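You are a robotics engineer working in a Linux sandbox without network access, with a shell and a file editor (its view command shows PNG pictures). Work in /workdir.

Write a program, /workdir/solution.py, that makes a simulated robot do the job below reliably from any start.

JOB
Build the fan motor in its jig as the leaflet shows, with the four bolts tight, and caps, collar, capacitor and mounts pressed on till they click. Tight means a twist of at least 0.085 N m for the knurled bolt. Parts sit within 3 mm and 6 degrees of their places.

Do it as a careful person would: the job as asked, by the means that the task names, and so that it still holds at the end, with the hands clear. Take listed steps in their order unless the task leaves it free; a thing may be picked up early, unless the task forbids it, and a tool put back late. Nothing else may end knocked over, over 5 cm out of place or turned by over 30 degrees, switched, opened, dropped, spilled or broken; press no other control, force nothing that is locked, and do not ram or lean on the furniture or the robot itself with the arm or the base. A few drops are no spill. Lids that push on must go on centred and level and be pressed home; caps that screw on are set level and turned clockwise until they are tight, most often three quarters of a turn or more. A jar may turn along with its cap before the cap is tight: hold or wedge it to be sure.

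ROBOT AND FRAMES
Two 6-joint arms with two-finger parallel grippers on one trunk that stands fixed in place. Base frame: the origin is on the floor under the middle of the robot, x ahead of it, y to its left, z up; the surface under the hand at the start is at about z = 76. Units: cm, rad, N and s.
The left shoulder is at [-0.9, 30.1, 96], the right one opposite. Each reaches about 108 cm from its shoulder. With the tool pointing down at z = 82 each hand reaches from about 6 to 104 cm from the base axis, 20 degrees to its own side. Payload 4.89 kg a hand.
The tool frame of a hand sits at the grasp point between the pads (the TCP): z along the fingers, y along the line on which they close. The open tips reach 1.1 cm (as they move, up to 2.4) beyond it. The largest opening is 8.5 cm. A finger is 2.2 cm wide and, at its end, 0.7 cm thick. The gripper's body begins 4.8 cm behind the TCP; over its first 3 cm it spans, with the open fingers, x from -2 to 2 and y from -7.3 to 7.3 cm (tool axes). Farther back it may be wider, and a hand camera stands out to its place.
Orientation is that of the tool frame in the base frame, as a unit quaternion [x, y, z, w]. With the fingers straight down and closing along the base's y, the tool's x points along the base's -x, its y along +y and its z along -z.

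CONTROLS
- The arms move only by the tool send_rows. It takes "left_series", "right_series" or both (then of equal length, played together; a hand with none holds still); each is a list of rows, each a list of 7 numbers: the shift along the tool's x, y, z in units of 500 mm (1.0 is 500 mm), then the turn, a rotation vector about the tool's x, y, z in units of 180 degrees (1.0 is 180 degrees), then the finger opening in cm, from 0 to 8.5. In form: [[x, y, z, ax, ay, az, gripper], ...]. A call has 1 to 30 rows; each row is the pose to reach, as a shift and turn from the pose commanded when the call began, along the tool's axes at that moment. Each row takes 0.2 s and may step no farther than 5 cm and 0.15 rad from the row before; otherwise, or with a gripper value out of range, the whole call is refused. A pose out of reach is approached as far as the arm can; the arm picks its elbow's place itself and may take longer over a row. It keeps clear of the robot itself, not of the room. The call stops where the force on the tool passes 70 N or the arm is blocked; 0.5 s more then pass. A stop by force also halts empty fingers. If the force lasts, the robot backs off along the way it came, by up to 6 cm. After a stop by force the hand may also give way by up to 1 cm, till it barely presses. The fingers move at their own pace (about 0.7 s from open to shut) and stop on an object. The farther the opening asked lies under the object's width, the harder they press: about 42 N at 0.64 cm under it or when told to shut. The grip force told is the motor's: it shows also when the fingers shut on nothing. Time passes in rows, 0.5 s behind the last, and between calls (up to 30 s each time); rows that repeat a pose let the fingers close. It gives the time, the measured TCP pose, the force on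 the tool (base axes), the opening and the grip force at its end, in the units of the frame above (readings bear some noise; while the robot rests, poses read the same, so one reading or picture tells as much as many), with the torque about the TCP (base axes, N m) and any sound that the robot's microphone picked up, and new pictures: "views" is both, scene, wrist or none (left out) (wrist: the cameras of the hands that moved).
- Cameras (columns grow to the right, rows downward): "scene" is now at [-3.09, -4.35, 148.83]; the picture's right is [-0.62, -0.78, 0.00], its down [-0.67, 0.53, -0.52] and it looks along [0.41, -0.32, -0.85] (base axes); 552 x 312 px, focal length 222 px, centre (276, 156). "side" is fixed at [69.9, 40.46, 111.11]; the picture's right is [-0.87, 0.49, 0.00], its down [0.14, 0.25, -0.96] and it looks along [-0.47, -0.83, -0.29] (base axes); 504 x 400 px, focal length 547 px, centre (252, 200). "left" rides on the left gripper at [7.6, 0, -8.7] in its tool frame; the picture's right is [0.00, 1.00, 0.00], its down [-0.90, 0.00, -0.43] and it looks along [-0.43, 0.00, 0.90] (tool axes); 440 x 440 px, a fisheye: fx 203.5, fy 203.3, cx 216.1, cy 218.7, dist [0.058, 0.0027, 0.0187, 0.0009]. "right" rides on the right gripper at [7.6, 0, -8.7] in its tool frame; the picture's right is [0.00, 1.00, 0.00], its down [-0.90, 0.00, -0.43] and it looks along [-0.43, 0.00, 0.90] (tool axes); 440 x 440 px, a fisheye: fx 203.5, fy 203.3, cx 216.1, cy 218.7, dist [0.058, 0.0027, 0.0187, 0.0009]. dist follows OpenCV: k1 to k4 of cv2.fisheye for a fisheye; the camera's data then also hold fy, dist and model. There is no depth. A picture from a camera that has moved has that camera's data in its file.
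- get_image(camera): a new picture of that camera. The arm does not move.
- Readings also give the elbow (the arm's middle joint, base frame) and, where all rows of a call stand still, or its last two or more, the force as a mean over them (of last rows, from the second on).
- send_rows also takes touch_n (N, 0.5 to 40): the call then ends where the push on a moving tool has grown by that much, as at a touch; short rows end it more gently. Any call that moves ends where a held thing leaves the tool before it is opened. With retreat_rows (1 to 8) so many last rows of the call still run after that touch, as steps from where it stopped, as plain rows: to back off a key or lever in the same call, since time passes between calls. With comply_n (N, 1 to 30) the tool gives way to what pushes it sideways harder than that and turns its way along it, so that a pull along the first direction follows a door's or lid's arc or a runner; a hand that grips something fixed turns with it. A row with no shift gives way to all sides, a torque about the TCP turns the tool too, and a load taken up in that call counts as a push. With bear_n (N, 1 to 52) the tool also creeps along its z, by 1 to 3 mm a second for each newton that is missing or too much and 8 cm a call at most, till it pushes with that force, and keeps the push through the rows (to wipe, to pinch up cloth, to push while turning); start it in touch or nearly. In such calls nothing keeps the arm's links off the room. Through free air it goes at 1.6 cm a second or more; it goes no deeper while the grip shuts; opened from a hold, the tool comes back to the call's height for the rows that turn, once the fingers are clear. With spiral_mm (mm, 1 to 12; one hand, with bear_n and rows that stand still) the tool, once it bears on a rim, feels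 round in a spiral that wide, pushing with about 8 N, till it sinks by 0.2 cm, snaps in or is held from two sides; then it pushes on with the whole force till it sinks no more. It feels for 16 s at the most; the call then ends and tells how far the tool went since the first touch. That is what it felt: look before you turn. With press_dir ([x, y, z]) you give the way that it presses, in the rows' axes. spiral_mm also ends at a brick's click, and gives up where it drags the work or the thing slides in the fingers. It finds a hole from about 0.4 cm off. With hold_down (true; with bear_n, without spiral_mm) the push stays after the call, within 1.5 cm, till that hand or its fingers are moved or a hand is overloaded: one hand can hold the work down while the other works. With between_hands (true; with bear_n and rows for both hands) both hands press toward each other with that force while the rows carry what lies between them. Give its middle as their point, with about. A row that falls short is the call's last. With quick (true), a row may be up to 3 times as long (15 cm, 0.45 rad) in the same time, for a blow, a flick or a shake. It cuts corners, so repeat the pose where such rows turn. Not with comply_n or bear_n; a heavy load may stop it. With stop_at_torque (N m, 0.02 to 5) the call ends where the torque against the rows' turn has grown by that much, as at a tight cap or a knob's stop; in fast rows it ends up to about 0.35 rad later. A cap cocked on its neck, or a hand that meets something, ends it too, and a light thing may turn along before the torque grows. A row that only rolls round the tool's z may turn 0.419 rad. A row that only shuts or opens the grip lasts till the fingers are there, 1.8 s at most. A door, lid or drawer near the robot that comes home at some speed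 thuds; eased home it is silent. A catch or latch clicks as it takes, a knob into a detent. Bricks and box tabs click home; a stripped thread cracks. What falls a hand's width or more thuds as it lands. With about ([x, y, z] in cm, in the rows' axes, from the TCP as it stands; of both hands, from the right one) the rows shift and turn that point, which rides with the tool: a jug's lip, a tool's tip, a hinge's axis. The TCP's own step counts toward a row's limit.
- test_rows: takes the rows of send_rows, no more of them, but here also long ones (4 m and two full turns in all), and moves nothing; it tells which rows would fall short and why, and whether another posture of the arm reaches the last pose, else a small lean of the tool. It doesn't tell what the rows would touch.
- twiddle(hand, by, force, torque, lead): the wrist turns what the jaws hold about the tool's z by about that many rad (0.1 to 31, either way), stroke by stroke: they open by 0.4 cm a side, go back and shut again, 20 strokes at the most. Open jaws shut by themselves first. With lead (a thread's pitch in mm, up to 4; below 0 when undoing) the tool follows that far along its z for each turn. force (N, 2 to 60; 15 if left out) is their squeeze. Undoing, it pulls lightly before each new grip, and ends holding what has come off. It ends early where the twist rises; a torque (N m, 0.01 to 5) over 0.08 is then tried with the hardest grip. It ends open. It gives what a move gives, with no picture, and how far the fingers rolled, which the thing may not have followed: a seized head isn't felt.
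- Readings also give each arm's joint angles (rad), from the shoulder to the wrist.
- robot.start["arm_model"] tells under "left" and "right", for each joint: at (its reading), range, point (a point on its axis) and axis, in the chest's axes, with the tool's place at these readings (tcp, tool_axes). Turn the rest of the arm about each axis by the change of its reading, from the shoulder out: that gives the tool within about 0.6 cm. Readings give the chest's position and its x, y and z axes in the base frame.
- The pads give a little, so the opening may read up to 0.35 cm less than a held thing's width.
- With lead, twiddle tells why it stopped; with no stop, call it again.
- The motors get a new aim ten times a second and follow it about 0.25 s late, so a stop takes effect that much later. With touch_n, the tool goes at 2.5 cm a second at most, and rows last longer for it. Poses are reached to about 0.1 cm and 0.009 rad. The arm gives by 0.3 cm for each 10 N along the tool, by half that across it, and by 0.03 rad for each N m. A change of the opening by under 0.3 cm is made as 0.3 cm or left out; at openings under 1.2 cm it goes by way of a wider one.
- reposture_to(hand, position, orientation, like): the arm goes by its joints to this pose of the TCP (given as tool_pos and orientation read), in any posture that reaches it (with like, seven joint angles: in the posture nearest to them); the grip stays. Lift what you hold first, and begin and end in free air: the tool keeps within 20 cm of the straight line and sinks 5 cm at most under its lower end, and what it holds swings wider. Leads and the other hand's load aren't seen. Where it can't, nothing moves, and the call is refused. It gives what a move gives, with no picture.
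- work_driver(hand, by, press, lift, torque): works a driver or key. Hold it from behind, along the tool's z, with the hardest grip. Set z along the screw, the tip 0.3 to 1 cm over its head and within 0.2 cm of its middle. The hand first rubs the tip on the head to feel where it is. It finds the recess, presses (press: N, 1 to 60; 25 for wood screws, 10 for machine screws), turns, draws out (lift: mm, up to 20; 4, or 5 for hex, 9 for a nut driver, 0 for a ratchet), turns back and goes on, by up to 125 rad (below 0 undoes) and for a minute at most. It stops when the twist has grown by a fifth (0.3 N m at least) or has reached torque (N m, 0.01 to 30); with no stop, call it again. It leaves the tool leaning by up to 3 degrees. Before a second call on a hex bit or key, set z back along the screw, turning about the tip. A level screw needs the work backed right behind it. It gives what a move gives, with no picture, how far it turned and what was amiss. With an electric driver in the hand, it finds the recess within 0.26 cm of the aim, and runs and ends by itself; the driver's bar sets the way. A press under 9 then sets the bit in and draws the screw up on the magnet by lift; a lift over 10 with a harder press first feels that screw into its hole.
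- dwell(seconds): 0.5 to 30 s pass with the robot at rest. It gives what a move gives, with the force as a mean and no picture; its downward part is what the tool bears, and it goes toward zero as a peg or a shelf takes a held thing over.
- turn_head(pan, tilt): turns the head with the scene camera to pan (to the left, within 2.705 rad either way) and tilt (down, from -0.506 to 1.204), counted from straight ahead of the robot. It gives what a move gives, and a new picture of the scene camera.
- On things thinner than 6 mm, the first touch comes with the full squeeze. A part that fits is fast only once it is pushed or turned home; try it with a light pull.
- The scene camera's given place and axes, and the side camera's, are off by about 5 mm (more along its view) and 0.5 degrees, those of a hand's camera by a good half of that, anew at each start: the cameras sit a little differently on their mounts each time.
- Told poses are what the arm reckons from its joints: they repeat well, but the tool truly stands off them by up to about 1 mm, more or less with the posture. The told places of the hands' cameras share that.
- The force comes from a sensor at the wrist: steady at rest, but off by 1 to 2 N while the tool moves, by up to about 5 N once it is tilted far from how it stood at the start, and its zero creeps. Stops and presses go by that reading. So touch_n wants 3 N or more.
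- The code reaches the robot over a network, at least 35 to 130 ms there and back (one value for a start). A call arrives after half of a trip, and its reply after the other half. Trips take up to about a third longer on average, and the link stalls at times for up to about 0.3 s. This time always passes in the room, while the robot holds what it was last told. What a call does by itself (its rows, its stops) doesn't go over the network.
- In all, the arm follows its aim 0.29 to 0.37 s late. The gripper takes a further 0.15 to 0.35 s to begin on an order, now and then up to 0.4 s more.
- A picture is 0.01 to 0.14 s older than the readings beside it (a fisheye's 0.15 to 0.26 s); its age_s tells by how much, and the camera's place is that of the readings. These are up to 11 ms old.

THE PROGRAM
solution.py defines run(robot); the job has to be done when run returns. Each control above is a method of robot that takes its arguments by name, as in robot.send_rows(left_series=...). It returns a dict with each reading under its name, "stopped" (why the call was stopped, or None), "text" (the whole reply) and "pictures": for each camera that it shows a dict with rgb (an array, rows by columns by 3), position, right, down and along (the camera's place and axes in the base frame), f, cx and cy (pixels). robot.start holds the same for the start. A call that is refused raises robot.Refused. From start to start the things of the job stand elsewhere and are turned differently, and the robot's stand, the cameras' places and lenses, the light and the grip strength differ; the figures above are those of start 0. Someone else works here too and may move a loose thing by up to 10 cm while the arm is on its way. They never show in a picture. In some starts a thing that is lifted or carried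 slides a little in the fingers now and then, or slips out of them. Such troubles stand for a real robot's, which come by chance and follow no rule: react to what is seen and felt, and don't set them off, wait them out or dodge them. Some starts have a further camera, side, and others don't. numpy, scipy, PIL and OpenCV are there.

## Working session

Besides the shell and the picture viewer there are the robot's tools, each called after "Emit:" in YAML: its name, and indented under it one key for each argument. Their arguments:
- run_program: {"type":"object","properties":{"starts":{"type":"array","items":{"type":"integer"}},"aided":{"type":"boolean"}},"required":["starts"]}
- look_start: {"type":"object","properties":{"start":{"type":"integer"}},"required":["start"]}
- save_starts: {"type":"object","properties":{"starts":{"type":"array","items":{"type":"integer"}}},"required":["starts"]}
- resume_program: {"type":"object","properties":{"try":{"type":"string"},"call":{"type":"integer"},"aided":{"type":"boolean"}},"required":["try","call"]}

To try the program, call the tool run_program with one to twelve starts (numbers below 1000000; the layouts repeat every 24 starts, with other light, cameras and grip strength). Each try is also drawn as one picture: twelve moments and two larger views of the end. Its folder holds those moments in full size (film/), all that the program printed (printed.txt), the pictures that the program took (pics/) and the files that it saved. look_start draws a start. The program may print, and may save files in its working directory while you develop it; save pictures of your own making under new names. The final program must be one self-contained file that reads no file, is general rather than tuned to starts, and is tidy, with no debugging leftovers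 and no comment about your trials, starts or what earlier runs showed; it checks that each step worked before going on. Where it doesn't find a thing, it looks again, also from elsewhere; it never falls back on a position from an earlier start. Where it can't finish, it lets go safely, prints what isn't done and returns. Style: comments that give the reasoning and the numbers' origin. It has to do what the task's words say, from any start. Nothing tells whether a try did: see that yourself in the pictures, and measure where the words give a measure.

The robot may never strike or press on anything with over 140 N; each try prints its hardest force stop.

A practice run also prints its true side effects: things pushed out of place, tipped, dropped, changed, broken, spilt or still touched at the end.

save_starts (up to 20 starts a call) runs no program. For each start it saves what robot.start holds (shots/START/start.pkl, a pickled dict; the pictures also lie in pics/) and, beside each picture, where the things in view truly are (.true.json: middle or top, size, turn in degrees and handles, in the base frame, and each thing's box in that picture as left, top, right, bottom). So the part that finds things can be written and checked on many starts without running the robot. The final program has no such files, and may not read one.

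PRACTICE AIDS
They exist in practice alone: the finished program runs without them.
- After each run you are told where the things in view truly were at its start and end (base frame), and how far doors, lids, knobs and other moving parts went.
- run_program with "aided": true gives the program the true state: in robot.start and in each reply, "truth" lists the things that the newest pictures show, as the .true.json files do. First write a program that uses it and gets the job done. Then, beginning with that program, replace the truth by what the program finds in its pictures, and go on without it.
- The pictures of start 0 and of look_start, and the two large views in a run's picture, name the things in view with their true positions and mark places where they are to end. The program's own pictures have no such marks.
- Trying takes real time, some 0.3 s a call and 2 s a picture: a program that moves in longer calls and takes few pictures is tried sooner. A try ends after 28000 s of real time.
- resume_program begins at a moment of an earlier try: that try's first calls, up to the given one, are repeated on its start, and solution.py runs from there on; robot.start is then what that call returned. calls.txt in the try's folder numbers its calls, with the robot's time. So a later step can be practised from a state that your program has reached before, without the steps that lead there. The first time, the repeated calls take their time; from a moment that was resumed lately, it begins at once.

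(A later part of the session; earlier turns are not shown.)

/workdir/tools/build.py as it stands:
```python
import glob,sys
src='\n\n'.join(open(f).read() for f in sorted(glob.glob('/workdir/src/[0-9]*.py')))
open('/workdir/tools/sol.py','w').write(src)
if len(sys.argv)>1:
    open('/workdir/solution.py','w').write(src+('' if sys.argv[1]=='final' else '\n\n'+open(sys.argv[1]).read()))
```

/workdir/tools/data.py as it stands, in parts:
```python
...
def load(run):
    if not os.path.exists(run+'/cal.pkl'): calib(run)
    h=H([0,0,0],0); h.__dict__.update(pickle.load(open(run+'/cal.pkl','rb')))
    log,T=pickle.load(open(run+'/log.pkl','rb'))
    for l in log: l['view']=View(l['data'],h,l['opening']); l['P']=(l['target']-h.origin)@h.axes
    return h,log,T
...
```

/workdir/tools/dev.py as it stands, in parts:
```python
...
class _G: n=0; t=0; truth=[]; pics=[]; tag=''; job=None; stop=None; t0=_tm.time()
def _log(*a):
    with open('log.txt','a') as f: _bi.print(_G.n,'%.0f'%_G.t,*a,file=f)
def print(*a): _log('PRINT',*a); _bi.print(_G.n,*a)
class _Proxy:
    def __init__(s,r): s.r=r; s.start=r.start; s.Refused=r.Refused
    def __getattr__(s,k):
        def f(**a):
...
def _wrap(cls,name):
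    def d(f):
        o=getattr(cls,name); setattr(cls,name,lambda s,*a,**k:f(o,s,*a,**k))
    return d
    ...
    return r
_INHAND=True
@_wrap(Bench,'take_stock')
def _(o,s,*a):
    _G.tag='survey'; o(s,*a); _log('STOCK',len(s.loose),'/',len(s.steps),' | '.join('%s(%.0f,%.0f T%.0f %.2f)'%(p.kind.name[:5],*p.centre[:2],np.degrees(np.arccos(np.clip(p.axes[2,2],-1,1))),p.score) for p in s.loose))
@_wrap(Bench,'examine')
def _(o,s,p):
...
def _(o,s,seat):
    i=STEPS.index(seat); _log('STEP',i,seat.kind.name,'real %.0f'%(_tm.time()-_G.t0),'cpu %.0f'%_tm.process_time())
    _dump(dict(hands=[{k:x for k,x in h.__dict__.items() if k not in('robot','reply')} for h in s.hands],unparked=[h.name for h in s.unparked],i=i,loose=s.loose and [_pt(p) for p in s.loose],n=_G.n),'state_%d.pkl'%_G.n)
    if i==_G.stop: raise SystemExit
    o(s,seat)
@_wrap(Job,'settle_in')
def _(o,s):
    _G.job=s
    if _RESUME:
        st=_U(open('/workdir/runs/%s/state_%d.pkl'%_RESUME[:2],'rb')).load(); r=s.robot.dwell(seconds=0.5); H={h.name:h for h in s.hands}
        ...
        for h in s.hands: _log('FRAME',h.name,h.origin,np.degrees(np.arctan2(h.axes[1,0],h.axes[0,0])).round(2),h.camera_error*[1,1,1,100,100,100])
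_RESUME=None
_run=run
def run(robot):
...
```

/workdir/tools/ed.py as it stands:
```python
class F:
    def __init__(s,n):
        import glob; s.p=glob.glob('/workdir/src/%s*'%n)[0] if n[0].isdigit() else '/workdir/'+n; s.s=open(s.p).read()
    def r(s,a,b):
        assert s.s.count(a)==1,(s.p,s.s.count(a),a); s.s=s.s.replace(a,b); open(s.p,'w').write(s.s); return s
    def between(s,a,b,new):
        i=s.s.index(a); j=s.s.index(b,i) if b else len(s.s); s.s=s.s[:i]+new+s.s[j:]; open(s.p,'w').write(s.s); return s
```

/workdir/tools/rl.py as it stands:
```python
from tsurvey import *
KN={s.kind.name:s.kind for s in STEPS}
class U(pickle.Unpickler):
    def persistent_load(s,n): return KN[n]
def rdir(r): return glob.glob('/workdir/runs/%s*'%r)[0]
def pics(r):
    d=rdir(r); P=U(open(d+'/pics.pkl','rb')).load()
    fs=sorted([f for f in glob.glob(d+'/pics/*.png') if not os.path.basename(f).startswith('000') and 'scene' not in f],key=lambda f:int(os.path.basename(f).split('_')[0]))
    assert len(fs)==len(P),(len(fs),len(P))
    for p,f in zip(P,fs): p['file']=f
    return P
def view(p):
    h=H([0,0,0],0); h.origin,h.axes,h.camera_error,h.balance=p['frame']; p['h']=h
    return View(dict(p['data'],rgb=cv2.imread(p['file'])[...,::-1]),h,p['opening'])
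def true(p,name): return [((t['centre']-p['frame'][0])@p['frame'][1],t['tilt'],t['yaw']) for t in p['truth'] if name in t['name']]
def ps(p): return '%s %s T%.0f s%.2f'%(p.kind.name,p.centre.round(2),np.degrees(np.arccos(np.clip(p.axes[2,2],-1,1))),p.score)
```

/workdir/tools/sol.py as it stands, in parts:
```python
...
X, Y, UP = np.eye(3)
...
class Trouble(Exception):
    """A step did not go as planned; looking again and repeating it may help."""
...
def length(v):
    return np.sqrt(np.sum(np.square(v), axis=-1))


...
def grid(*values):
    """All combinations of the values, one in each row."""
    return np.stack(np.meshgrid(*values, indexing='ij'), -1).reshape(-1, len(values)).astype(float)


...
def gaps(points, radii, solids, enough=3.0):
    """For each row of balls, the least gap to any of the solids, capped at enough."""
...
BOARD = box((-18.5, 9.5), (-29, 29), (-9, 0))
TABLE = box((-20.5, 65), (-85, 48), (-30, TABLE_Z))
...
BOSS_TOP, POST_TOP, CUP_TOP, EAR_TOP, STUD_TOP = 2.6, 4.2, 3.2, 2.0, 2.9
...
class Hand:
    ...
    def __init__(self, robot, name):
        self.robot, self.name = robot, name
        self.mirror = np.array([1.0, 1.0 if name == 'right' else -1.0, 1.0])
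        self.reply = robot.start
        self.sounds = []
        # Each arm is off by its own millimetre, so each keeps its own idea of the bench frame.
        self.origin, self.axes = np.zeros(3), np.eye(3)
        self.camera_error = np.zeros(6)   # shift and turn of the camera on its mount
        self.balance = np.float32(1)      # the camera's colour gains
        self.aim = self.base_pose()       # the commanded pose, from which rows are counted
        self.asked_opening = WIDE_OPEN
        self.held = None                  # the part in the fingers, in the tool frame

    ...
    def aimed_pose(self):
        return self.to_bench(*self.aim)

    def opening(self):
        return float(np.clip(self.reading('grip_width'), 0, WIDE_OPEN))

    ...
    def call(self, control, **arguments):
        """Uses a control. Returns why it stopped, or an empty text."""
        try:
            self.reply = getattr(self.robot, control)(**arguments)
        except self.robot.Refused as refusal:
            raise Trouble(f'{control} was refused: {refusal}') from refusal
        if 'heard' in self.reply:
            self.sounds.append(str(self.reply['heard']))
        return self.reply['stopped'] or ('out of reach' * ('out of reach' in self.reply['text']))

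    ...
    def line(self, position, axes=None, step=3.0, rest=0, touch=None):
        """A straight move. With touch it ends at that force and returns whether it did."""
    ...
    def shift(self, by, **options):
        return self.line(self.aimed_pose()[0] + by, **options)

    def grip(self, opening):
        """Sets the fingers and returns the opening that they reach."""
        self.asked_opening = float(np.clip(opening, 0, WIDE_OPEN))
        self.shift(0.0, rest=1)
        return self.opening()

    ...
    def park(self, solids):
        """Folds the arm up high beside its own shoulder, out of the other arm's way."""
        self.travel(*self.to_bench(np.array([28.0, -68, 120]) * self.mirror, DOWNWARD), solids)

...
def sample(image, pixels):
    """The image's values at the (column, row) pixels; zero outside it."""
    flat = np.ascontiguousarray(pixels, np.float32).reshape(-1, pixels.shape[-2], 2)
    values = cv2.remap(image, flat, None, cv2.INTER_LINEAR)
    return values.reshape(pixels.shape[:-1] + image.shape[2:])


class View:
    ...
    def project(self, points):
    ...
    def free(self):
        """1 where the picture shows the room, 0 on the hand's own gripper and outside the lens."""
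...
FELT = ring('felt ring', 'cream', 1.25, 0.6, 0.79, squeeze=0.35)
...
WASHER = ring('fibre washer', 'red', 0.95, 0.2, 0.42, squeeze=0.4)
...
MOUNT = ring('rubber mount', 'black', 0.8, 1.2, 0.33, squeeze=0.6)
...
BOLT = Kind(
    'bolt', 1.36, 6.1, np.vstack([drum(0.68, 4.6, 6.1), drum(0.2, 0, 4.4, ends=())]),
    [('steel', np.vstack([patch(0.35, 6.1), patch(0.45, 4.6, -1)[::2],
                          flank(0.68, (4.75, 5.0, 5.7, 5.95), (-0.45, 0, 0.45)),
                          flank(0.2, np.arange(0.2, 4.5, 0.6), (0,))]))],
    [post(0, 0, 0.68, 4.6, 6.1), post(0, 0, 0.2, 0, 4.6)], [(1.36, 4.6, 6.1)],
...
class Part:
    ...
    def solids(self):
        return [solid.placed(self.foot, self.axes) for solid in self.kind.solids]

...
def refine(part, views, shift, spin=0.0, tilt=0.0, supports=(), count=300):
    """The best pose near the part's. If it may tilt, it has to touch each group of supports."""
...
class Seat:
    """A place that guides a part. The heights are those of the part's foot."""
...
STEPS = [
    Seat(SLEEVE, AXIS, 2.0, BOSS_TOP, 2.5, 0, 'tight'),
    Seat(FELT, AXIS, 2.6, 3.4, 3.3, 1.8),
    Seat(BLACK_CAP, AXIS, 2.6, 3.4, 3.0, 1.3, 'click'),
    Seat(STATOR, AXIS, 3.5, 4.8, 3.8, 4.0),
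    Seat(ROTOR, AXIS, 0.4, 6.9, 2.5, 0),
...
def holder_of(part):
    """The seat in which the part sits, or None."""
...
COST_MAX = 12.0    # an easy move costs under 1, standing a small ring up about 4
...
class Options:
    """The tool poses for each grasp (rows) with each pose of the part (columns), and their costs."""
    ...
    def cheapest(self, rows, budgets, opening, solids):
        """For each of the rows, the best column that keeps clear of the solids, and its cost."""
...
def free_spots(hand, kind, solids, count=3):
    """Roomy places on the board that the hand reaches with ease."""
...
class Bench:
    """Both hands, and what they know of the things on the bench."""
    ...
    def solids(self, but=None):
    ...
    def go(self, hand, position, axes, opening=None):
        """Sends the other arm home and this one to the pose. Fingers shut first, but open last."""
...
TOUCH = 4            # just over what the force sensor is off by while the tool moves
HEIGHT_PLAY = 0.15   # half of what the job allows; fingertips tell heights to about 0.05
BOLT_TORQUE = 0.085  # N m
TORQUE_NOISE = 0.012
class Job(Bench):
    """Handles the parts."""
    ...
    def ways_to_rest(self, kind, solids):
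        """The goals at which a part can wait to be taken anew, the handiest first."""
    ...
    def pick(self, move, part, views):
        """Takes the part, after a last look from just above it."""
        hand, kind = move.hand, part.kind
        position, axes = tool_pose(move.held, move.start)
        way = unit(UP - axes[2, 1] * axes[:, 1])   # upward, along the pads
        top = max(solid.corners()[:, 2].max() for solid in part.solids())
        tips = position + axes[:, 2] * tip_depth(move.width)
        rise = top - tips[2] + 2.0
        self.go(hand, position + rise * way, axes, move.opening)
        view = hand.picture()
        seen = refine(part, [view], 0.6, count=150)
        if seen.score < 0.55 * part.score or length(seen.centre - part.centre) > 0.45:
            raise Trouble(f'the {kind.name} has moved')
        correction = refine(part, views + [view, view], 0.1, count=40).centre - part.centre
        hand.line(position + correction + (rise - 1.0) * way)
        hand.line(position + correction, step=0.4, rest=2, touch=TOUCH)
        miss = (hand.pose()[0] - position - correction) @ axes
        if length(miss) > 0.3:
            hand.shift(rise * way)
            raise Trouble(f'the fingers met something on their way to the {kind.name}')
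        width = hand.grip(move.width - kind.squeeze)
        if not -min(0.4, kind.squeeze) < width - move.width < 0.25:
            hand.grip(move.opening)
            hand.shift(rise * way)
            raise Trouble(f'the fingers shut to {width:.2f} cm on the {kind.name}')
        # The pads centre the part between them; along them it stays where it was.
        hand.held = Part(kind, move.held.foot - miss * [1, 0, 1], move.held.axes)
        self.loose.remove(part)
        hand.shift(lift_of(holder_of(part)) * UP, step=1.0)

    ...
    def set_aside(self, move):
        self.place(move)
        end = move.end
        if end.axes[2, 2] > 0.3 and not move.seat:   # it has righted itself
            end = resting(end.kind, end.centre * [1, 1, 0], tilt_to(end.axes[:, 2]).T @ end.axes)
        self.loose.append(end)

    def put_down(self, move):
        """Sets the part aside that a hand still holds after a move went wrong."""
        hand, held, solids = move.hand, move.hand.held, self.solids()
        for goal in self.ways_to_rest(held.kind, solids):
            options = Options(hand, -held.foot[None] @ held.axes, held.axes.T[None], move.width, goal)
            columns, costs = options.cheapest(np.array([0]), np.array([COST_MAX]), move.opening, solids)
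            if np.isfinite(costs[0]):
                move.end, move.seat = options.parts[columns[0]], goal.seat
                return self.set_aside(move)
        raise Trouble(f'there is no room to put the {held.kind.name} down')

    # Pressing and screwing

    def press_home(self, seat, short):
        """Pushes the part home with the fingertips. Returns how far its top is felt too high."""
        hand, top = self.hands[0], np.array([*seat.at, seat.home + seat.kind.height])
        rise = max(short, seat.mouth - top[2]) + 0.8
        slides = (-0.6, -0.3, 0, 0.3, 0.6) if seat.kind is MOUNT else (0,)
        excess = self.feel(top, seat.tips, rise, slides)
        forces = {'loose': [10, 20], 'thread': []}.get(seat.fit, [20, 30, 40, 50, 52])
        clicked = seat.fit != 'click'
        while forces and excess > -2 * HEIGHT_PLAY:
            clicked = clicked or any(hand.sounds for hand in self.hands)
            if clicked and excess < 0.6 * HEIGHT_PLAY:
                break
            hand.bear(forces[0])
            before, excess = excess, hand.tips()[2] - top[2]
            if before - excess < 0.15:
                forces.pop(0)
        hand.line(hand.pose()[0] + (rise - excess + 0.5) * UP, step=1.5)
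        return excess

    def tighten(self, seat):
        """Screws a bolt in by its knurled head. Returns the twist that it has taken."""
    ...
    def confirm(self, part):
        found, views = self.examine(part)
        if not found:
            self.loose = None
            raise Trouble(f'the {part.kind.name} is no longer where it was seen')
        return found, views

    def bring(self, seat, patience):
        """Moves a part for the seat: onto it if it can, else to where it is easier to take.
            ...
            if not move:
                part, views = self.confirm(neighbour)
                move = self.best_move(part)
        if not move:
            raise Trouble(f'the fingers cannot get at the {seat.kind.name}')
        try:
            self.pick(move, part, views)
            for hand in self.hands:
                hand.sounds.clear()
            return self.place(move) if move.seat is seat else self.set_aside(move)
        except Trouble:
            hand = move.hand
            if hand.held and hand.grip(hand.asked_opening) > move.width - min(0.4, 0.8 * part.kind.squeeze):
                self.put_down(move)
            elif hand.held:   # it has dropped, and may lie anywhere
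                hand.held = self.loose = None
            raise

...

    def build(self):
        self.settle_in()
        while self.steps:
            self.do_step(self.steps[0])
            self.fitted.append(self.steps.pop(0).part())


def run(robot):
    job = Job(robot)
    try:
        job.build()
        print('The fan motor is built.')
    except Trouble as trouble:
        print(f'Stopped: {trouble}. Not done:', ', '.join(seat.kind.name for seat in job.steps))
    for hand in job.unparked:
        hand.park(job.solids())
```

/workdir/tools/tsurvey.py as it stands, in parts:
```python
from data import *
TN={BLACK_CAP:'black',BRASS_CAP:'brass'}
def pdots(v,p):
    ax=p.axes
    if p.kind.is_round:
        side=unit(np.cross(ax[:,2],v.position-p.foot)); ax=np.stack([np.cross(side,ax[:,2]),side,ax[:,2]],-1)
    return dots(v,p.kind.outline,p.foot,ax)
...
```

```bash
cd /workdir; cat runs/027_start7/log.txt | cut -c1-330
```

```text
405 838 STEP 12 bolt real 2 cpu 0
407 842     send_rows {} heard: thud
421 862 STOCK 7 / 7 capac(-8,-1 T90 1.21) | brass(-9,-7 T0 1.04) | bolt(-9,-9 T90 0.96) | felt (-8,18 T0 1.25) | colla(-8,3 T0 1.28) | rubbe(-2,7 T0 1.20) | rubbe(-20,-6 T90 1.15)
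428 883  exam bolt [-8.72 -9.29  0.68] T90 s1.08 TRUE[ 0.01 -0.04  0.02] T90
428 883  pick right c2.3 L0/0 op0.5 held [ 6.57  0.   -0.3 ] to [  1.68 -12.33   0.68] T90
434 900    w 1.31 31.2 miss [ 0.05  0.   -0.04]
436 906    inhand TRUE[-0.05 -0.05 -0.07] T90 w 1.31
437 908    touch False foot [  1.7  -12.29   0.66] [-0.5  -0.21  0.9 ]
446 923  exam bolt [ -0.88 -13.87   0.68] T90 s1.04 TRUE[-0.06 -0.01  0.02] T90
446 923  pick right c3.6 L53/38 op1.0 held [2.73 0.   4.1 ] to [ 2.45 -2.45  3.6 ] T0
452 936    w 1.31 33.5 miss [-0.06  0.   -0.  ]
455 945    inhand TRUE[-0.   -0.02  0.04] T1 w 1.31
456 950    touch True foot [ 2.46 -2.47  3.98] [1.2  0.07 0.8 ]
485 1037    touch True tips [ 2.46 -2.43  9.68] [0.21 0.21 0.5 ]
486 1038 STEP 13 felt ring real 541 cpu 15
488 1042  exam felt ring [-8.37 18.49  1.1 ] T0 s1.29 TRUE[-0.04 -0.03 -0.  ] T0
488 1042  pick right c0.1 L0/0 op1.0 held [0. 0. 0.] to [0.  0.  8.8] T0
496 1052 PRINT Trying again: the fingers shut to 1.98 cm on the felt ring.
498 1054  exam felt ring [-8.4  18.53  1.1 ] T0 s1.28 TRUE[-0.   -0.06 -0.  ] T0
498 1054  pick right c0.2 L0/0 op1.0 held [0. 0. 0.] to [0.  0.  8.8] T0
504 1062    w 2.27 4.3 miss [0.03 0.   0.01]
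506 1065    inhand TRUE[-0.03 -0.   -0.03] T0 w 2.27
507 1070    touch True foot [0.02 0.01 9.39] [-0.57 -0.28 -0.2 ]
511 1079    touch True tips [ 0.03 -0.03  9.37] [-0.64 -0.63  1.2 ]
512 1080 STEP 14 brass cap real 625 cpu 16
516 1087  exam brass cap [-9.27 -6.69  0.53] T0 s1.26 TRUE[-0.07 -0.02 -0.03] T0
516 1087  pick right c0.1 L0/0 op1.0 held [0.   0.   0.23] to [0.  0.  8.8] T0
523 1096    w 3.23 33.8 miss [-0.02  0.    0.05]
525 1100    inhand TRUE[-0.05 -0.06  0.19] T0 w 3.23
526 1105    touch True foot [-0.01  0.04  8.79] [-0.43 -0.42  0.  ]
530 1113    touch True tips [ 0.05 -0.01  9.98] [-0.5  -0.21  0.8 ]
531 1115    bear (20,) [ 0.1  -0.02  9.94] [-1.42  0.1  17.3 ] 1.57
532 1118     send_rows {'bear_n': 30, 'comply_n': 1} heard: snap
532 1118    bear (30,) [ 0.07 -0.04  9.83] [-1.19  0.47 28.53] 1.6
533 1119 STEP 15 collar real 711 cpu 18
537 1127  exam collar [-8.49  2.72  0.45] T0 s1.32 TRUE[-0.04 -0.03 -0.05] T0
537 1127  pick right c0.2 L0/0 op1.0 held [0.6  0.   0.15] to [0.  0.  9.9] T0
544 1139    w 1.95 31.4 miss [0.05 0.   0.01]
546 1143    inhand TRUE[-0.06 -0.11 -0.04] T0 w 1.98
547 1148    touch True foot [ 0.05  0.02 10.03] [-0.71  0.14  1.3 ]
551 1155    touch True tips [-0.03 -0.05 10.89] [-0.28  0.14  1.1 ]
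552 1157     send_rows {'bear_n': 20, 'comply_n': 1} heard: snap
552 1157    bear (20,) [-0.   -0.02 10.74] [-1.7   0.01 16.55] 1.22
553 1159 STEP 16 capacitor real 800 cpu 19
560 1173  exam capacitor [-8.   -1.39  1.2 ] T90 s1.17 TRUE[-0.05  0.06 -0.  ] T90
560 1173  pick right c0.1 L0/0 op1.0 held [-2.75  0.   -1.1 ] to [-12.  -13.    1.2] T90
566 1187    w 2.3 36.1 miss [0.01 0.   0.02]
568 1189    inhand TRUE[ 0.03 -0.    0.02] T90 w 2.3
569 1192    touch False foot [-11.92 -12.95   1.21] [-0.78 -0.07  0.6 ]
578 1209  exam capacitor [ -9.73 -13.     1.2 ] T90 s1.18 TRUE[ 0.01 -0.   -0.  ] T90
578 1209  pick right c3.0 L45/45 op1.0 held [-1.17  0.    0.72] to [ -2.8 -15.    0. ] T0
584 1220    w 2.37 31.4 miss [0.06 0.   0.03]
586 1224    inhand TRUE[ 0.1  -0.02 -0.09] T3 w 2.37
587 1227    touch True foot [ -2.79 -14.99   0.15] [-2.76 -0.34 -0.3 ]
594 1236  exam capacitor [ -2.76 -14.99   2.2 ] T0 s1.02 TRUE[-0.03 -0.01 -0.  ] T0
594 1236  pick right c0.1 L0/0 op1.0 held [0.  0.  1.8] to [5.8 0.  2. ] T0
600 1246    w 2.37 30.5 miss [ 0.05  0.   -0.04]
602 1249    inhand TRUE[ 0.01 -0.04 -0.02] T0 w 2.37
603 1251    touch True foot [ 5.78 -0.06  2.72] [-0.43 -1.84 -0.7 ]
607 1259    touch True tips [5.79 0.03 7.13] [-0.57  0.14  0.8 ]
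608 1261     send_rows {'bear_n': 20, 'comply_n': 1} heard: snap
608 1261    bear (20,) [ 5.83 -0.02  6.38] [-1.96  0.3  13.93] 0.0
609 1262 STEP 17 rubber mount real 984 cpu 31
613 1272  exam rubber mount [-2.46  6.91  0.6 ] T0 s1.14 TRUE[-0.04 -0.06 -0.  ] T0
613 1272  pick right c0.3 L0/0 op1.0 held [-0.85  0.    0.1 ] to [ 0.   -5.35  2.  ] T0
621 1289    w 1.44 13.7 miss [0.03 0.   0.03]
623 1296    inhand TRUE[-0.01 -0.01  0.14] T0 w 1.57
624 1299    touch True foot [ 0.01 -5.38  2.02] [-0.99  0.    1.4 ]
628 1309    touch True tips [-0.01 -5.62  3.41] [-0.64  0.36  1.3 ]
629 1311     send_rows {'bear_n': 20, 'comply_n': 1} heard: snap
629 1311    bear (20,) [-0.04 -5.62  3.29] [-2.46  1.42 16.97] 0.0
630 1312 STEP 18 rubber mount real 1072 cpu 32
637 1329  exam rubber mount [-20.13  -6.18  -0.4 ] T90 s1.10 TRUE[-0.02  0.   -0.  ] T90
637 1329  pick right c4.6 L31/56 op1.0 held [ 1.19  0.   -0.18] to [-15.2   -4.     0.36] T27
644 1344    w 1.25 7.8 miss [0.03 0.   0.  ]
646 1348    inhand TRUE[-0.22  0.2   0.21] T90 w 1.25
647 1350    touch False foot [-15.26  -4.02   0.3 ] [-3.61 -0.34 -0.2 ]
655 1366  exam rubber mount [-15.32  -3.96   0.8 ] T90 s1.11 TRUE[-0.02  0.03 -0.  ] T90
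655 1366  pick right c3.7 L15/62 op1.0 held [-1.14  0.   -0.12] to [ -8.2  -14.     0.18] T13
661 1376    w 1.41 16.7 miss [0.02 0.   0.02]
663 1379    inhand TRUE[ 0.01  0.01 -0.02] T166 w 1.41
664 1382    touch False foot [ -8.25 -13.98   0.21] [-3.39 -0.13  1.  ]
670 1392  exam rubber mount [ -8.26 -13.99   0.6 ] T0 s1.29 TRUE[-0.04 -0.   -0.  ] T180
670 1392  pick right c0.2 L0/0 op1.0 held [-0.85  0.    0.1 ] to [0.   5.35 2.  ] T0
676 1400    w 1.44 15.4 miss [-0.    0.   -0.02]
678 1404    inhand TRUE[-0.04 -0.02  0.07] T180 w 1.44
679 1407    touch True foot [-0.02  5.4   2.11] [-0.5  -0.49  0.8 ]
683 1412    touch True tips [0.02 5.58 3.43] [-0.57  0.    1.  ]
684 1415     send_rows {'bear_n': 20, 'comply_n': 1} heard: snap
684 1415    bear (20,) [0.03 5.58 3.28] [-2.53 -0.16 16.85] 0.0
685 1416 PRINT The fan motor is built.
686 1422 END real 1243 cpu 41
```

View /workdir/runs/027_start7/film.png

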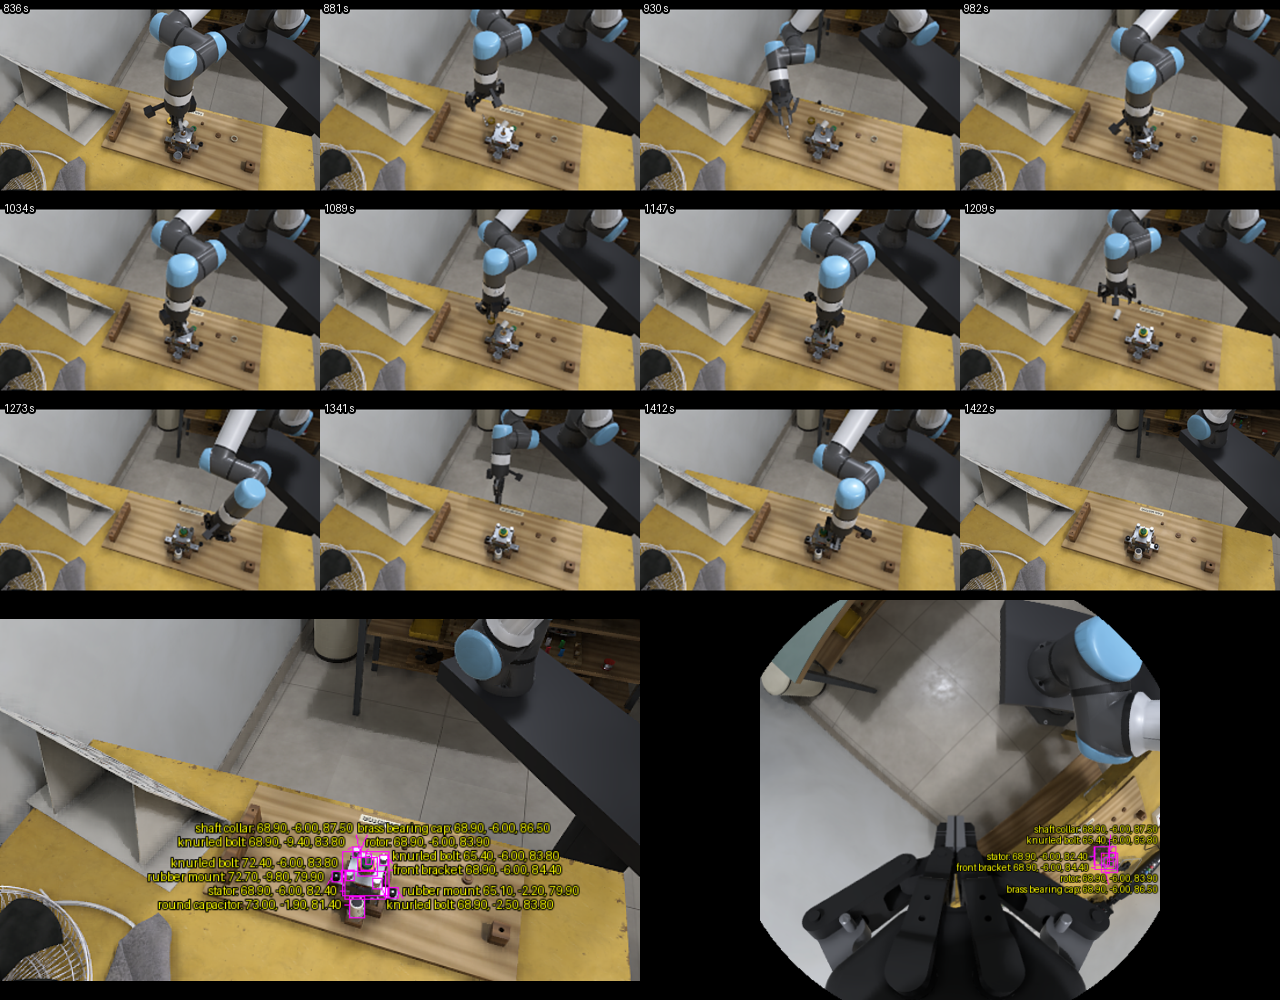

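```bash
cd /workdir && cat > tmp/e.py <<'E'
from ed import F
f=F('45')
f.between("def clear_views",None,'''def visibility(view, place, solids, margin=0.1):
    """1 if the view shows the place well, less if the solids or the gripper hide it."""
    ray = np.linspace(place, view.position, 60)[4:]
    hidden = gaps(ray[None], 0.0, solids)[0] < margin
    shown = sample(view.free(), view.project(place + grid((-1, 1), (-1, 1), (0,)))).mean()
    return shown ** 2 * (0.3 if hidden else 1)


def clear_views(views, place, solids, count=3):
    """The views that show the place largest, and unhidden."""
    merits = np.array([visibility(view, place, solids) / length(view.position - place)
                       for view in views])
    return [views[i] for i in np.argsort(-merits)[:count] if merits[i] >= 0.5 * merits.max()]
''')
f=F('55')
f.r("Seat(MOUNT, at, EAR_TOP, STUD_TOP, 2.7, 0, 'click')","Seat(MOUNT, at, 2.1, STUD_TOP, 2.7, 0, 'click')")
f=F('70')
f.r('''    def examine(self, part):''','''    def check_stock(self, views):
        """Someone may have moved a part, perhaps into the hands' way. Its old place tells."""
        for part in self.loose:
            others = [solid for solid in self.solids(but=part) if solid not in (BOARD, TABLE)]
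            good = [view for view in views if length(view.position - part.body) < 26
                    and visibility(view, part.body, others, 0.6) > 0.9]
            if good and refine(part, good, 0.4, count=40).score < 0.5 * part.score:
                self.loose = None
                raise Trouble(f'the {part.kind.name} has been moved')

    def examine(self, part):''')
E
./py tmp/e.py; python3 tools/build.py; cat > tmp/t1.py <<'E'
from rl import *
for r in ('021_start7','027'):
    P=pics(r); sts=sorted(int(f.split('_')[-1][:-4]) for f in glob.glob(rdir(r)+'/state_*'))
    for n in sts:
        st=U(open(rdir(r)+'/state_%d.pkl'%n,'rb')).load()
        if not st['loose']: continue
        b=Bench.__new__(Bench); b.loose=[Part(*p) for p in st['loose']]; b.fitted=[s.part() for s in STEPS[:st['i']]]
        views=[view(p) for p in P if p['n']>n][:1 if STEPS[st['i']].kind in (BOLT,FELT,WASHER) else 2]; t=time.time(); o=[]
        for part in b.loose:
            others = [solid for solid in b.solids(but=part) if solid not in (BOARD, TABLE)]
            good = [view for view in views if length(view.position - part.body) < 26 and visibility(view, part.body, others, 0.6) > 0.9]
            if good:
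                q=Part(part.kind,part.foot+[0,3.5,0],part.axes)
                o.append('%s %.2f/%.1f'%(part.kind.name[:4],refine(part,good,0.4,count=40).score/part.score,refine(q,good,0.4,count=40).score/part.score))
        print(st['i'],len(b.loose),'%.1fs'%(time.time()-t),*o)
E
./py tmp/t1.py
```

```text
0 19 1.0s stat 1.01/0.4 roto 1.01/0.3 capa 1.06/0.2 blac 1.04/0.1 felt 1.06/0.2 felt 1.03/0.1 coll 1.02/0.1 rubb 1.07/0.1 slee 1.09/0.1 slee 1.06/0.2 fibr 1.01/0.3
1 18 0.4s capa 1.06/0.3 blac 0.96/0.1 felt 0.98/0.3 felt 0.93/0.1 coll 1.02/0.1 rubb 1.06/0.2 slee 1.10/0.2 nylo 1.00/0.1 fibr 1.05/0.3
2 17 0.7s capa 1.00/0.3 blac 1.01/0.1 bras 0.96/0.2 felt 0.98/0.1 coll 1.01/0.1 rubb 1.04/0.2 rubb 0.74/0.3 slee 0.95/0.1 nylo 0.99/0.1 fibr 1.00/0.3
3 16 0.6s stat 1.00/0.4 roto 0.94/0.1 felt 0.97/0.1 coll 1.02/0.1 rubb 0.81/0.2 slee 1.04/0.2 fibr 1.01/0.1
4 15 0.3s roto 0.96/0.1 felt 1.02/0.1 rubb 0.95/0.1 slee 1.02/0.2
5 14 0.7s capa 0.98/0.3 bras 0.98/0.2 coll 1.00/0.1 rubb 0.87/0.2 nylo 0.99/0.1 fibr 1.03/0.1
6 13 0.2s felt 0.96/0.0 coll 1.00/0.1 rubb 1.03/0.1 fibr 1.02/0.1
7 12 0.4s fron 0.96/0.2 bolt 0.93/0.3 bolt 1.01/0.3 bolt 1.23/0.4
8 11 0.2s felt 1.01/0.1 slee 0.90/0.1
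9 10 0.1s bolt 1.16/0.1 bolt 1.21/0.1 bolt 1.23/0.4 bolt 1.26/0.2
10 9 0.1s bolt 1.17/0.1 bolt 1.18/0.2 bolt 1.21/0.1
11 8 0.0s bolt 1.21/0.2
13 6 0.1s felt 1.03/0.1
14 5 0.7s capa 0.91/0.3 bras 1.21/0.3 coll 1.04/0.1 rubb 1.06/0.1 rubb 0.98/0.4
15 4 0.4s capa 1.01/0.2 coll 1.04/0.2 rubb 1.02/0.1 rubb 1.03/0.2
16 3 0.3s capa 1.00/0.1 rubb 1.05/0.1 rubb 1.00/0.3
17 2 0.1s rubb 0.96/0.2
18 1 0.1s rubb 0.98/0.3
```

```bash
cd /workdir && cat > tmp/e.py <<'E'
from ed import F
F('70').r("score < 0.5 * part.score","score < 0.55 * part.score")
f=F('20')
f.r("        self.sounds = []\n","        self.heard_click = False\n")
f.r("""        if 'heard' in self.reply:
            self.sounds.append(str(self.reply['heard']))
""","""        self.heard_click |= any(word in str(self.reply.get('heard')) for word in ('snap', 'click'))
""")
f=F('80')
f.r("any(hand.sounds for hand in self.hands)","any(hand.heard_click for hand in self.hands)")
f.r("hand.sounds.clear()","hand.heard_click = False")
f.r("""        hand.line(position + correction, step=0.4, rest=2, touch=TOUCH)
""","""        flat = kind.height < 0.3 and not holder_of(part)   # the tips then have to touch the bench
        hand.line(position + correction - 0.3 * flat * UP, step=0.4, rest=2, touch=TOUCH)
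""")
f.between("    def put_down(","    # Pressing and screwing",'''    def put_down(self, move):
        """Sets the part aside that a hand still holds after a move went wrong."""
        hand, held, solids = move.hand, move.hand.held, self.solids()
        for goal in self.ways_to_rest(held.kind, solids):
            if hand.grip(hand.asked_opening) < move.width - min(0.4, 0.8 * held.kind.squeeze):
                hand.held = self.loose = None   # it has dropped, and may lie anywhere
                return
            options = Options(hand, -held.foot[None] @ held.axes, held.axes.T[None], move.width, goal)
            columns, costs = options.cheapest(np.array([0]), np.array([COST_MAX]), move.opening, solids)
            if np.isfinite(costs[0]):
                move.end, move.seat = options.parts[columns[0]], goal.seat
                try:
                    return self.set_aside(move)
                except Trouble as trouble:
                    print(f'Not set aside there: {trouble}.')
                    if not hand.held:
                        self.loose = None
                        return
        # Failing all that, it is lowered onto a free spot as it hangs.
        axes = hand.aimed_pose()[1]
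        spot = free_spots(hand, held.kind, solids)[0] - axes @ held.centre
        self.go(hand, spot + (held.kind.height / 2 + 3) * UP, axes)
        hand.line(spot, step=0.4, touch=TOUCH)
        hand.held = self.loose = None
        hand.grip(move.opening)
        hand.shift((held.kind.height + 2) * UP)

''')
f.r("""            raise Trouble(f'the {part.kind.name} is no longer where it was seen')
""","""            raise Trouble(f'the {part.kind.name} is no longer where it was seen')
        if not self.failures:
            self.check_stock(views)
""")
f.between("""            hand = move.hand
            if hand.held and""","    def build(",'''            if move.hand.held:
                self.put_down(move)
            raise

    def do_step(self, seat):
        """Brings a part to the seat and makes it fast, trying again where that fails."""
        name, short, self.failures = seat.kind.name, None, 0
        for attempt in range(20):
            try:
                if short is None:
                    short = self.bring(seat, patience=attempt < 4)
                    continue
                tight = seat.fit != 'thread' or self.tighten(seat) > BOLT_TORQUE + TORQUE_NOISE
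                short = self.press_home(seat, short)
                if short < -HEIGHT_PLAY:
                    short = self.loose = None
                    raise Trouble(f'the {name} is not felt in its place')
                if not tight or short > HEIGHT_PLAY:
                    raise Trouble(f'the {name} is loose or too high ({short:.2f} cm)')
                return
            except Trouble as trouble:
                self.failures += 1
                if self.failures > 8 or any(hand.held for hand in self.hands):
                    raise
                if self.failures % 3 == 0 and short is None:
                    self.loose = None
                print(f'Trying again: {trouble}.')
        raise Trouble(f'the {name} could not be brought to its place')

''')
f.between("def run(robot)",None,'''    def leave(self):
        """Takes the hands clear. What one of them still holds is first lowered until it bears."""
        for hand in self.unparked:
            if hand.held:
                hand.shift(-30 * UP, step=0.4, touch=TOUCH)
                hand.held = None
                hand.grip(hand.opening() + 1)
            hand.shift(2 * UP)
            hand.park(self.solids())


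def run(robot):
    job = Job(robot)
    for stage in (job.build, job.leave):
        try:
            stage()
        except Trouble as trouble:
            print(f'Stopped: {trouble}.')
    undone = ', '.join(seat.kind.name for seat in job.steps)
    print(f'Not fitted: {undone}.' if undone else 'The fan motor is built.')
''')
f.r("""part())


    def leave""","""part())

    def leave""")
f=F('tools/dev.py')
f.r("""    if i==_G.stop: raise SystemExit
""","""    if i==_G.stop: raise SystemExit
    if _NOBOLTS and seat.kind is BOLT:
        b=[p for p in s.loose or [] if p.kind is BOLT]
        if b: s.loose.remove(b[0]); s.fitted.append(b[0])
        return
""")
f.r("_RESUME=None\n","_RESUME=None; _NOBOLTS=False; _MAXFAIL=4\n")
f.r("def print(*a): _log('PRINT',*a); _bi.print(_G.n,*a)\n","""def print(*a):
    _log('PRINT',*a); _bi.print(_G.n,*a)
    if _G.job and _G.job.failures>_MAXFAIL: raise SystemExit
""")
f.r("_INHAND=True\n","""_INHAND=True
@_wrap(Job,'tighten')
def _(o,s,seat):
    r=o(s,seat); _log('   tight %.3f'%r); return r
""")
E
./py tmp/e.py; cat > tools/mk.sh <<'E'
#!/bin/bash
# usage: mk.sh 'python overrides'
cd /workdir; cat tools/dev.py > tmp/dev1.py; echo "$1" >> tmp/dev1.py; python3 tools/build.py tmp/dev1.py; python3 -c "import ast;ast.parse(open('/workdir/solution.py').read())"; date
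E
chmod +x tools/mk.sh; tools/mk.sh '_NOBOLTS=True'; ./py tools/lay.py | cut -c1-260; python3 -m pyflakes tools/sol.py
```

```text
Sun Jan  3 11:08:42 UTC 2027
0 [ 44.5 -38. ] 0 blac(-7,7) brac(-17,-12) frob(7,-12) nyls(-8,23) rotr(4,15) shac(-1,13) sleb(-20,14) sleb(-17,26) stas(4,34)
1 [65.4  4.6] 45 blac(-16,-4) brac(-19,-13 T46) frob(10,-19 T10) frob(10,-19 T10) nyls(-12,21) nyls(-12,21) rotr(9,27) shac(-2,-17) shac(-2,-17) sleb(-6,6) sleb(-18,11) sleb(-5,6) stas(1,35) stas(2,35)
2 [76.   8.2] 45 blac(-11,-2) brac(-3,8) frob(8,-19 T12) nyls(-14,23) rotr(10,22) shac(-18,-21) sleb(-2,-9) sleb(-3,14) stas(5,15)
3 [65.4 11.7] 45 blac(-13,31 T24) brac(-16,11) frob(5,-13) nyls(-16,-3) rotr(6,26) shac(-18,-26) sleb(-5,5) sleb(-4,24) stas(4,12)
4 [72.5 18.8] 45 blac(-3,21) brac(-10,0) frob(6,-17) nyls(-19,27) rotr(2,31) shac(-1,10) sleb(-18,-7) sleb(-1,16) stas(9,19)
5 [72.5 11.7] 45 blac(-14,25) brac(-9,-12) frob(7,-14) nyls(-14,12) rotr(9,23) shac(-20,-2 T90) sleb(-8,3) sleb(-19,17) stas(5,12)
6 [72.5 -2.4] 45 blac(-15,30 T42) brac(-16,-26) frob(6,-12) nyls(-20,21 T90) rotr(5,25) shac(-20,-3 T90) shac(-20,-3 T90) sleb(-18,10) sleb(-6,-10) stas(4,11) stas(4,11)
7 [69. -6.] 45 blac(-13,11) brac(-9,-7) frob(6,-16) nyls(-13,-4) rotr(5,23) shac(-9,3) sleb(-5,17) sleb(-13,23) stas(2,15)
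8 [79.6 -2.4] 45 blac(1,17) brac(-4,-12) frob(6,-18) nyls(-3,11) rotr(1,35) shac(-17,-7) sleb(-10,-11) sleb(-15,-2) stas(9,18)
9 [76.   8.2] 45 blac(-4,7) brac(-15,11) frob(7,-17) nyls(-20,-4 T90) rotr(2,15) shac(-17,-15) sleb(-19,22 T90) sleb(-9,4) stas(4,33)
10 [79.6 11.7] 45 blac(-11,2) brac(-6,-3) frob(6,-19) nyls(-18,30) rotr(4,26) shac(-16,-23) sleb(-14,-4) sleb(-13,-9) stas(8,13)
11 [79.6 -2.4] 45 blac(-17,19) brac(-17,-2) frob(3,-19) nyls(-1,17) rotr(11,3) shac(-4,-20) sleb(-4,25) sleb(-5,30) stas(7,32 T14)
12 [76.   8.2] 45 blac(-4,29) brac(-9,-12) frob(3,-15) nyls(-5,14) rotr(9,20) shac(-1,13) sleb(-2,8) sleb(-1,21) stas(8,30 T19)
13 [79.6 11.7] 45 blac(-18,31 T24) brac(-4,6) frob(2,14) nyls(-18,20) rotr(5,22) shac(-15,1) sleb(-2,23) sleb(-20,5) stas(3,31 T15)
14 [84.5  2. ] 0 blac(-11,27) brac(-16,14) frob(7,-14) nyls(-17,24) rotr(2,30) shac(-4,-19) sleb(-15,-9) sleb(-15,7) stas(9,24)
15 [69.  15.2] 45 blac(-7,30 T25) brac(-18,12) frob(6,-19) nyls(-16,-4) rotr(1,32) shac(-18,4) sleb(-11,-21) sleb(-18,26) stas(8,15)
16 [69.   8.2] 45 blac(-18,17) brac(-15,-24) frob(6,-14) nyls(-18,6) rotr(8,22) shac(-16,-1) sleb(-8,32 T180) sleb(-5,-7) stas(8,14)
17 [76.  15.3] 45 blac(-16,19) brac(-6,-18) frob(3,-17) nyls(-2,10) rotr(3,33) shac(-13,-27) sleb(-18,31 T90) sleb(1,20) stas(8,16)
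18 [65.4  4.6] 45 blac(-11,27) brac(-8,-11) frob(7,12) nyls(1,14) rotr(8,32) shac(-19,-14 T44) sleb(-5,17) sleb(-16,1) stas(7,23)
19 [65.4  4.6] 45 blac(-1,16) brac(-7,-11) frob(4,-11) nyls(-13,17) rotr(9,28) shac(-8,-0) sleb(-15,-6) sleb(-8,7) stas(9,17)
20 [79.6  4.6] 45 blac(-19,19 T39) brac(-5,7) frob(8,-16 T14) nyls(-10,25) rotr(10,15) shac(-4,-7) sleb(-6,23) sleb(-3,26) stas(6,32 T5)
21 [76.  15.3] 45 blac(-18,29 T30) brac(-17,-10) frob(4,-17) nyls(-18,14) rotr(20,21 T92) rouc(-16,2 T90) shac(-18,-16) sleb(-4,11) sleb(-3,21) stas(3,12)
22 [76.   8.2] 45 blac(-8,30 T35) brac(-13,-18) frob(3,-15) nyls(-2,30) rotr(6,29) shac(-17,-12) sleb(-3,11) sleb(-9,-3) stas(8,19)
23 [69.   8.2] 45 blac(-8,30 T25) brac(-10,-10) frob(6,-15) nyls(-14,1) rotr(20,19 T90) shac(-14,-25) sleb(1,21) sleb(-4,21) stas(7,33)
python3.13: No module named pyflakes
```

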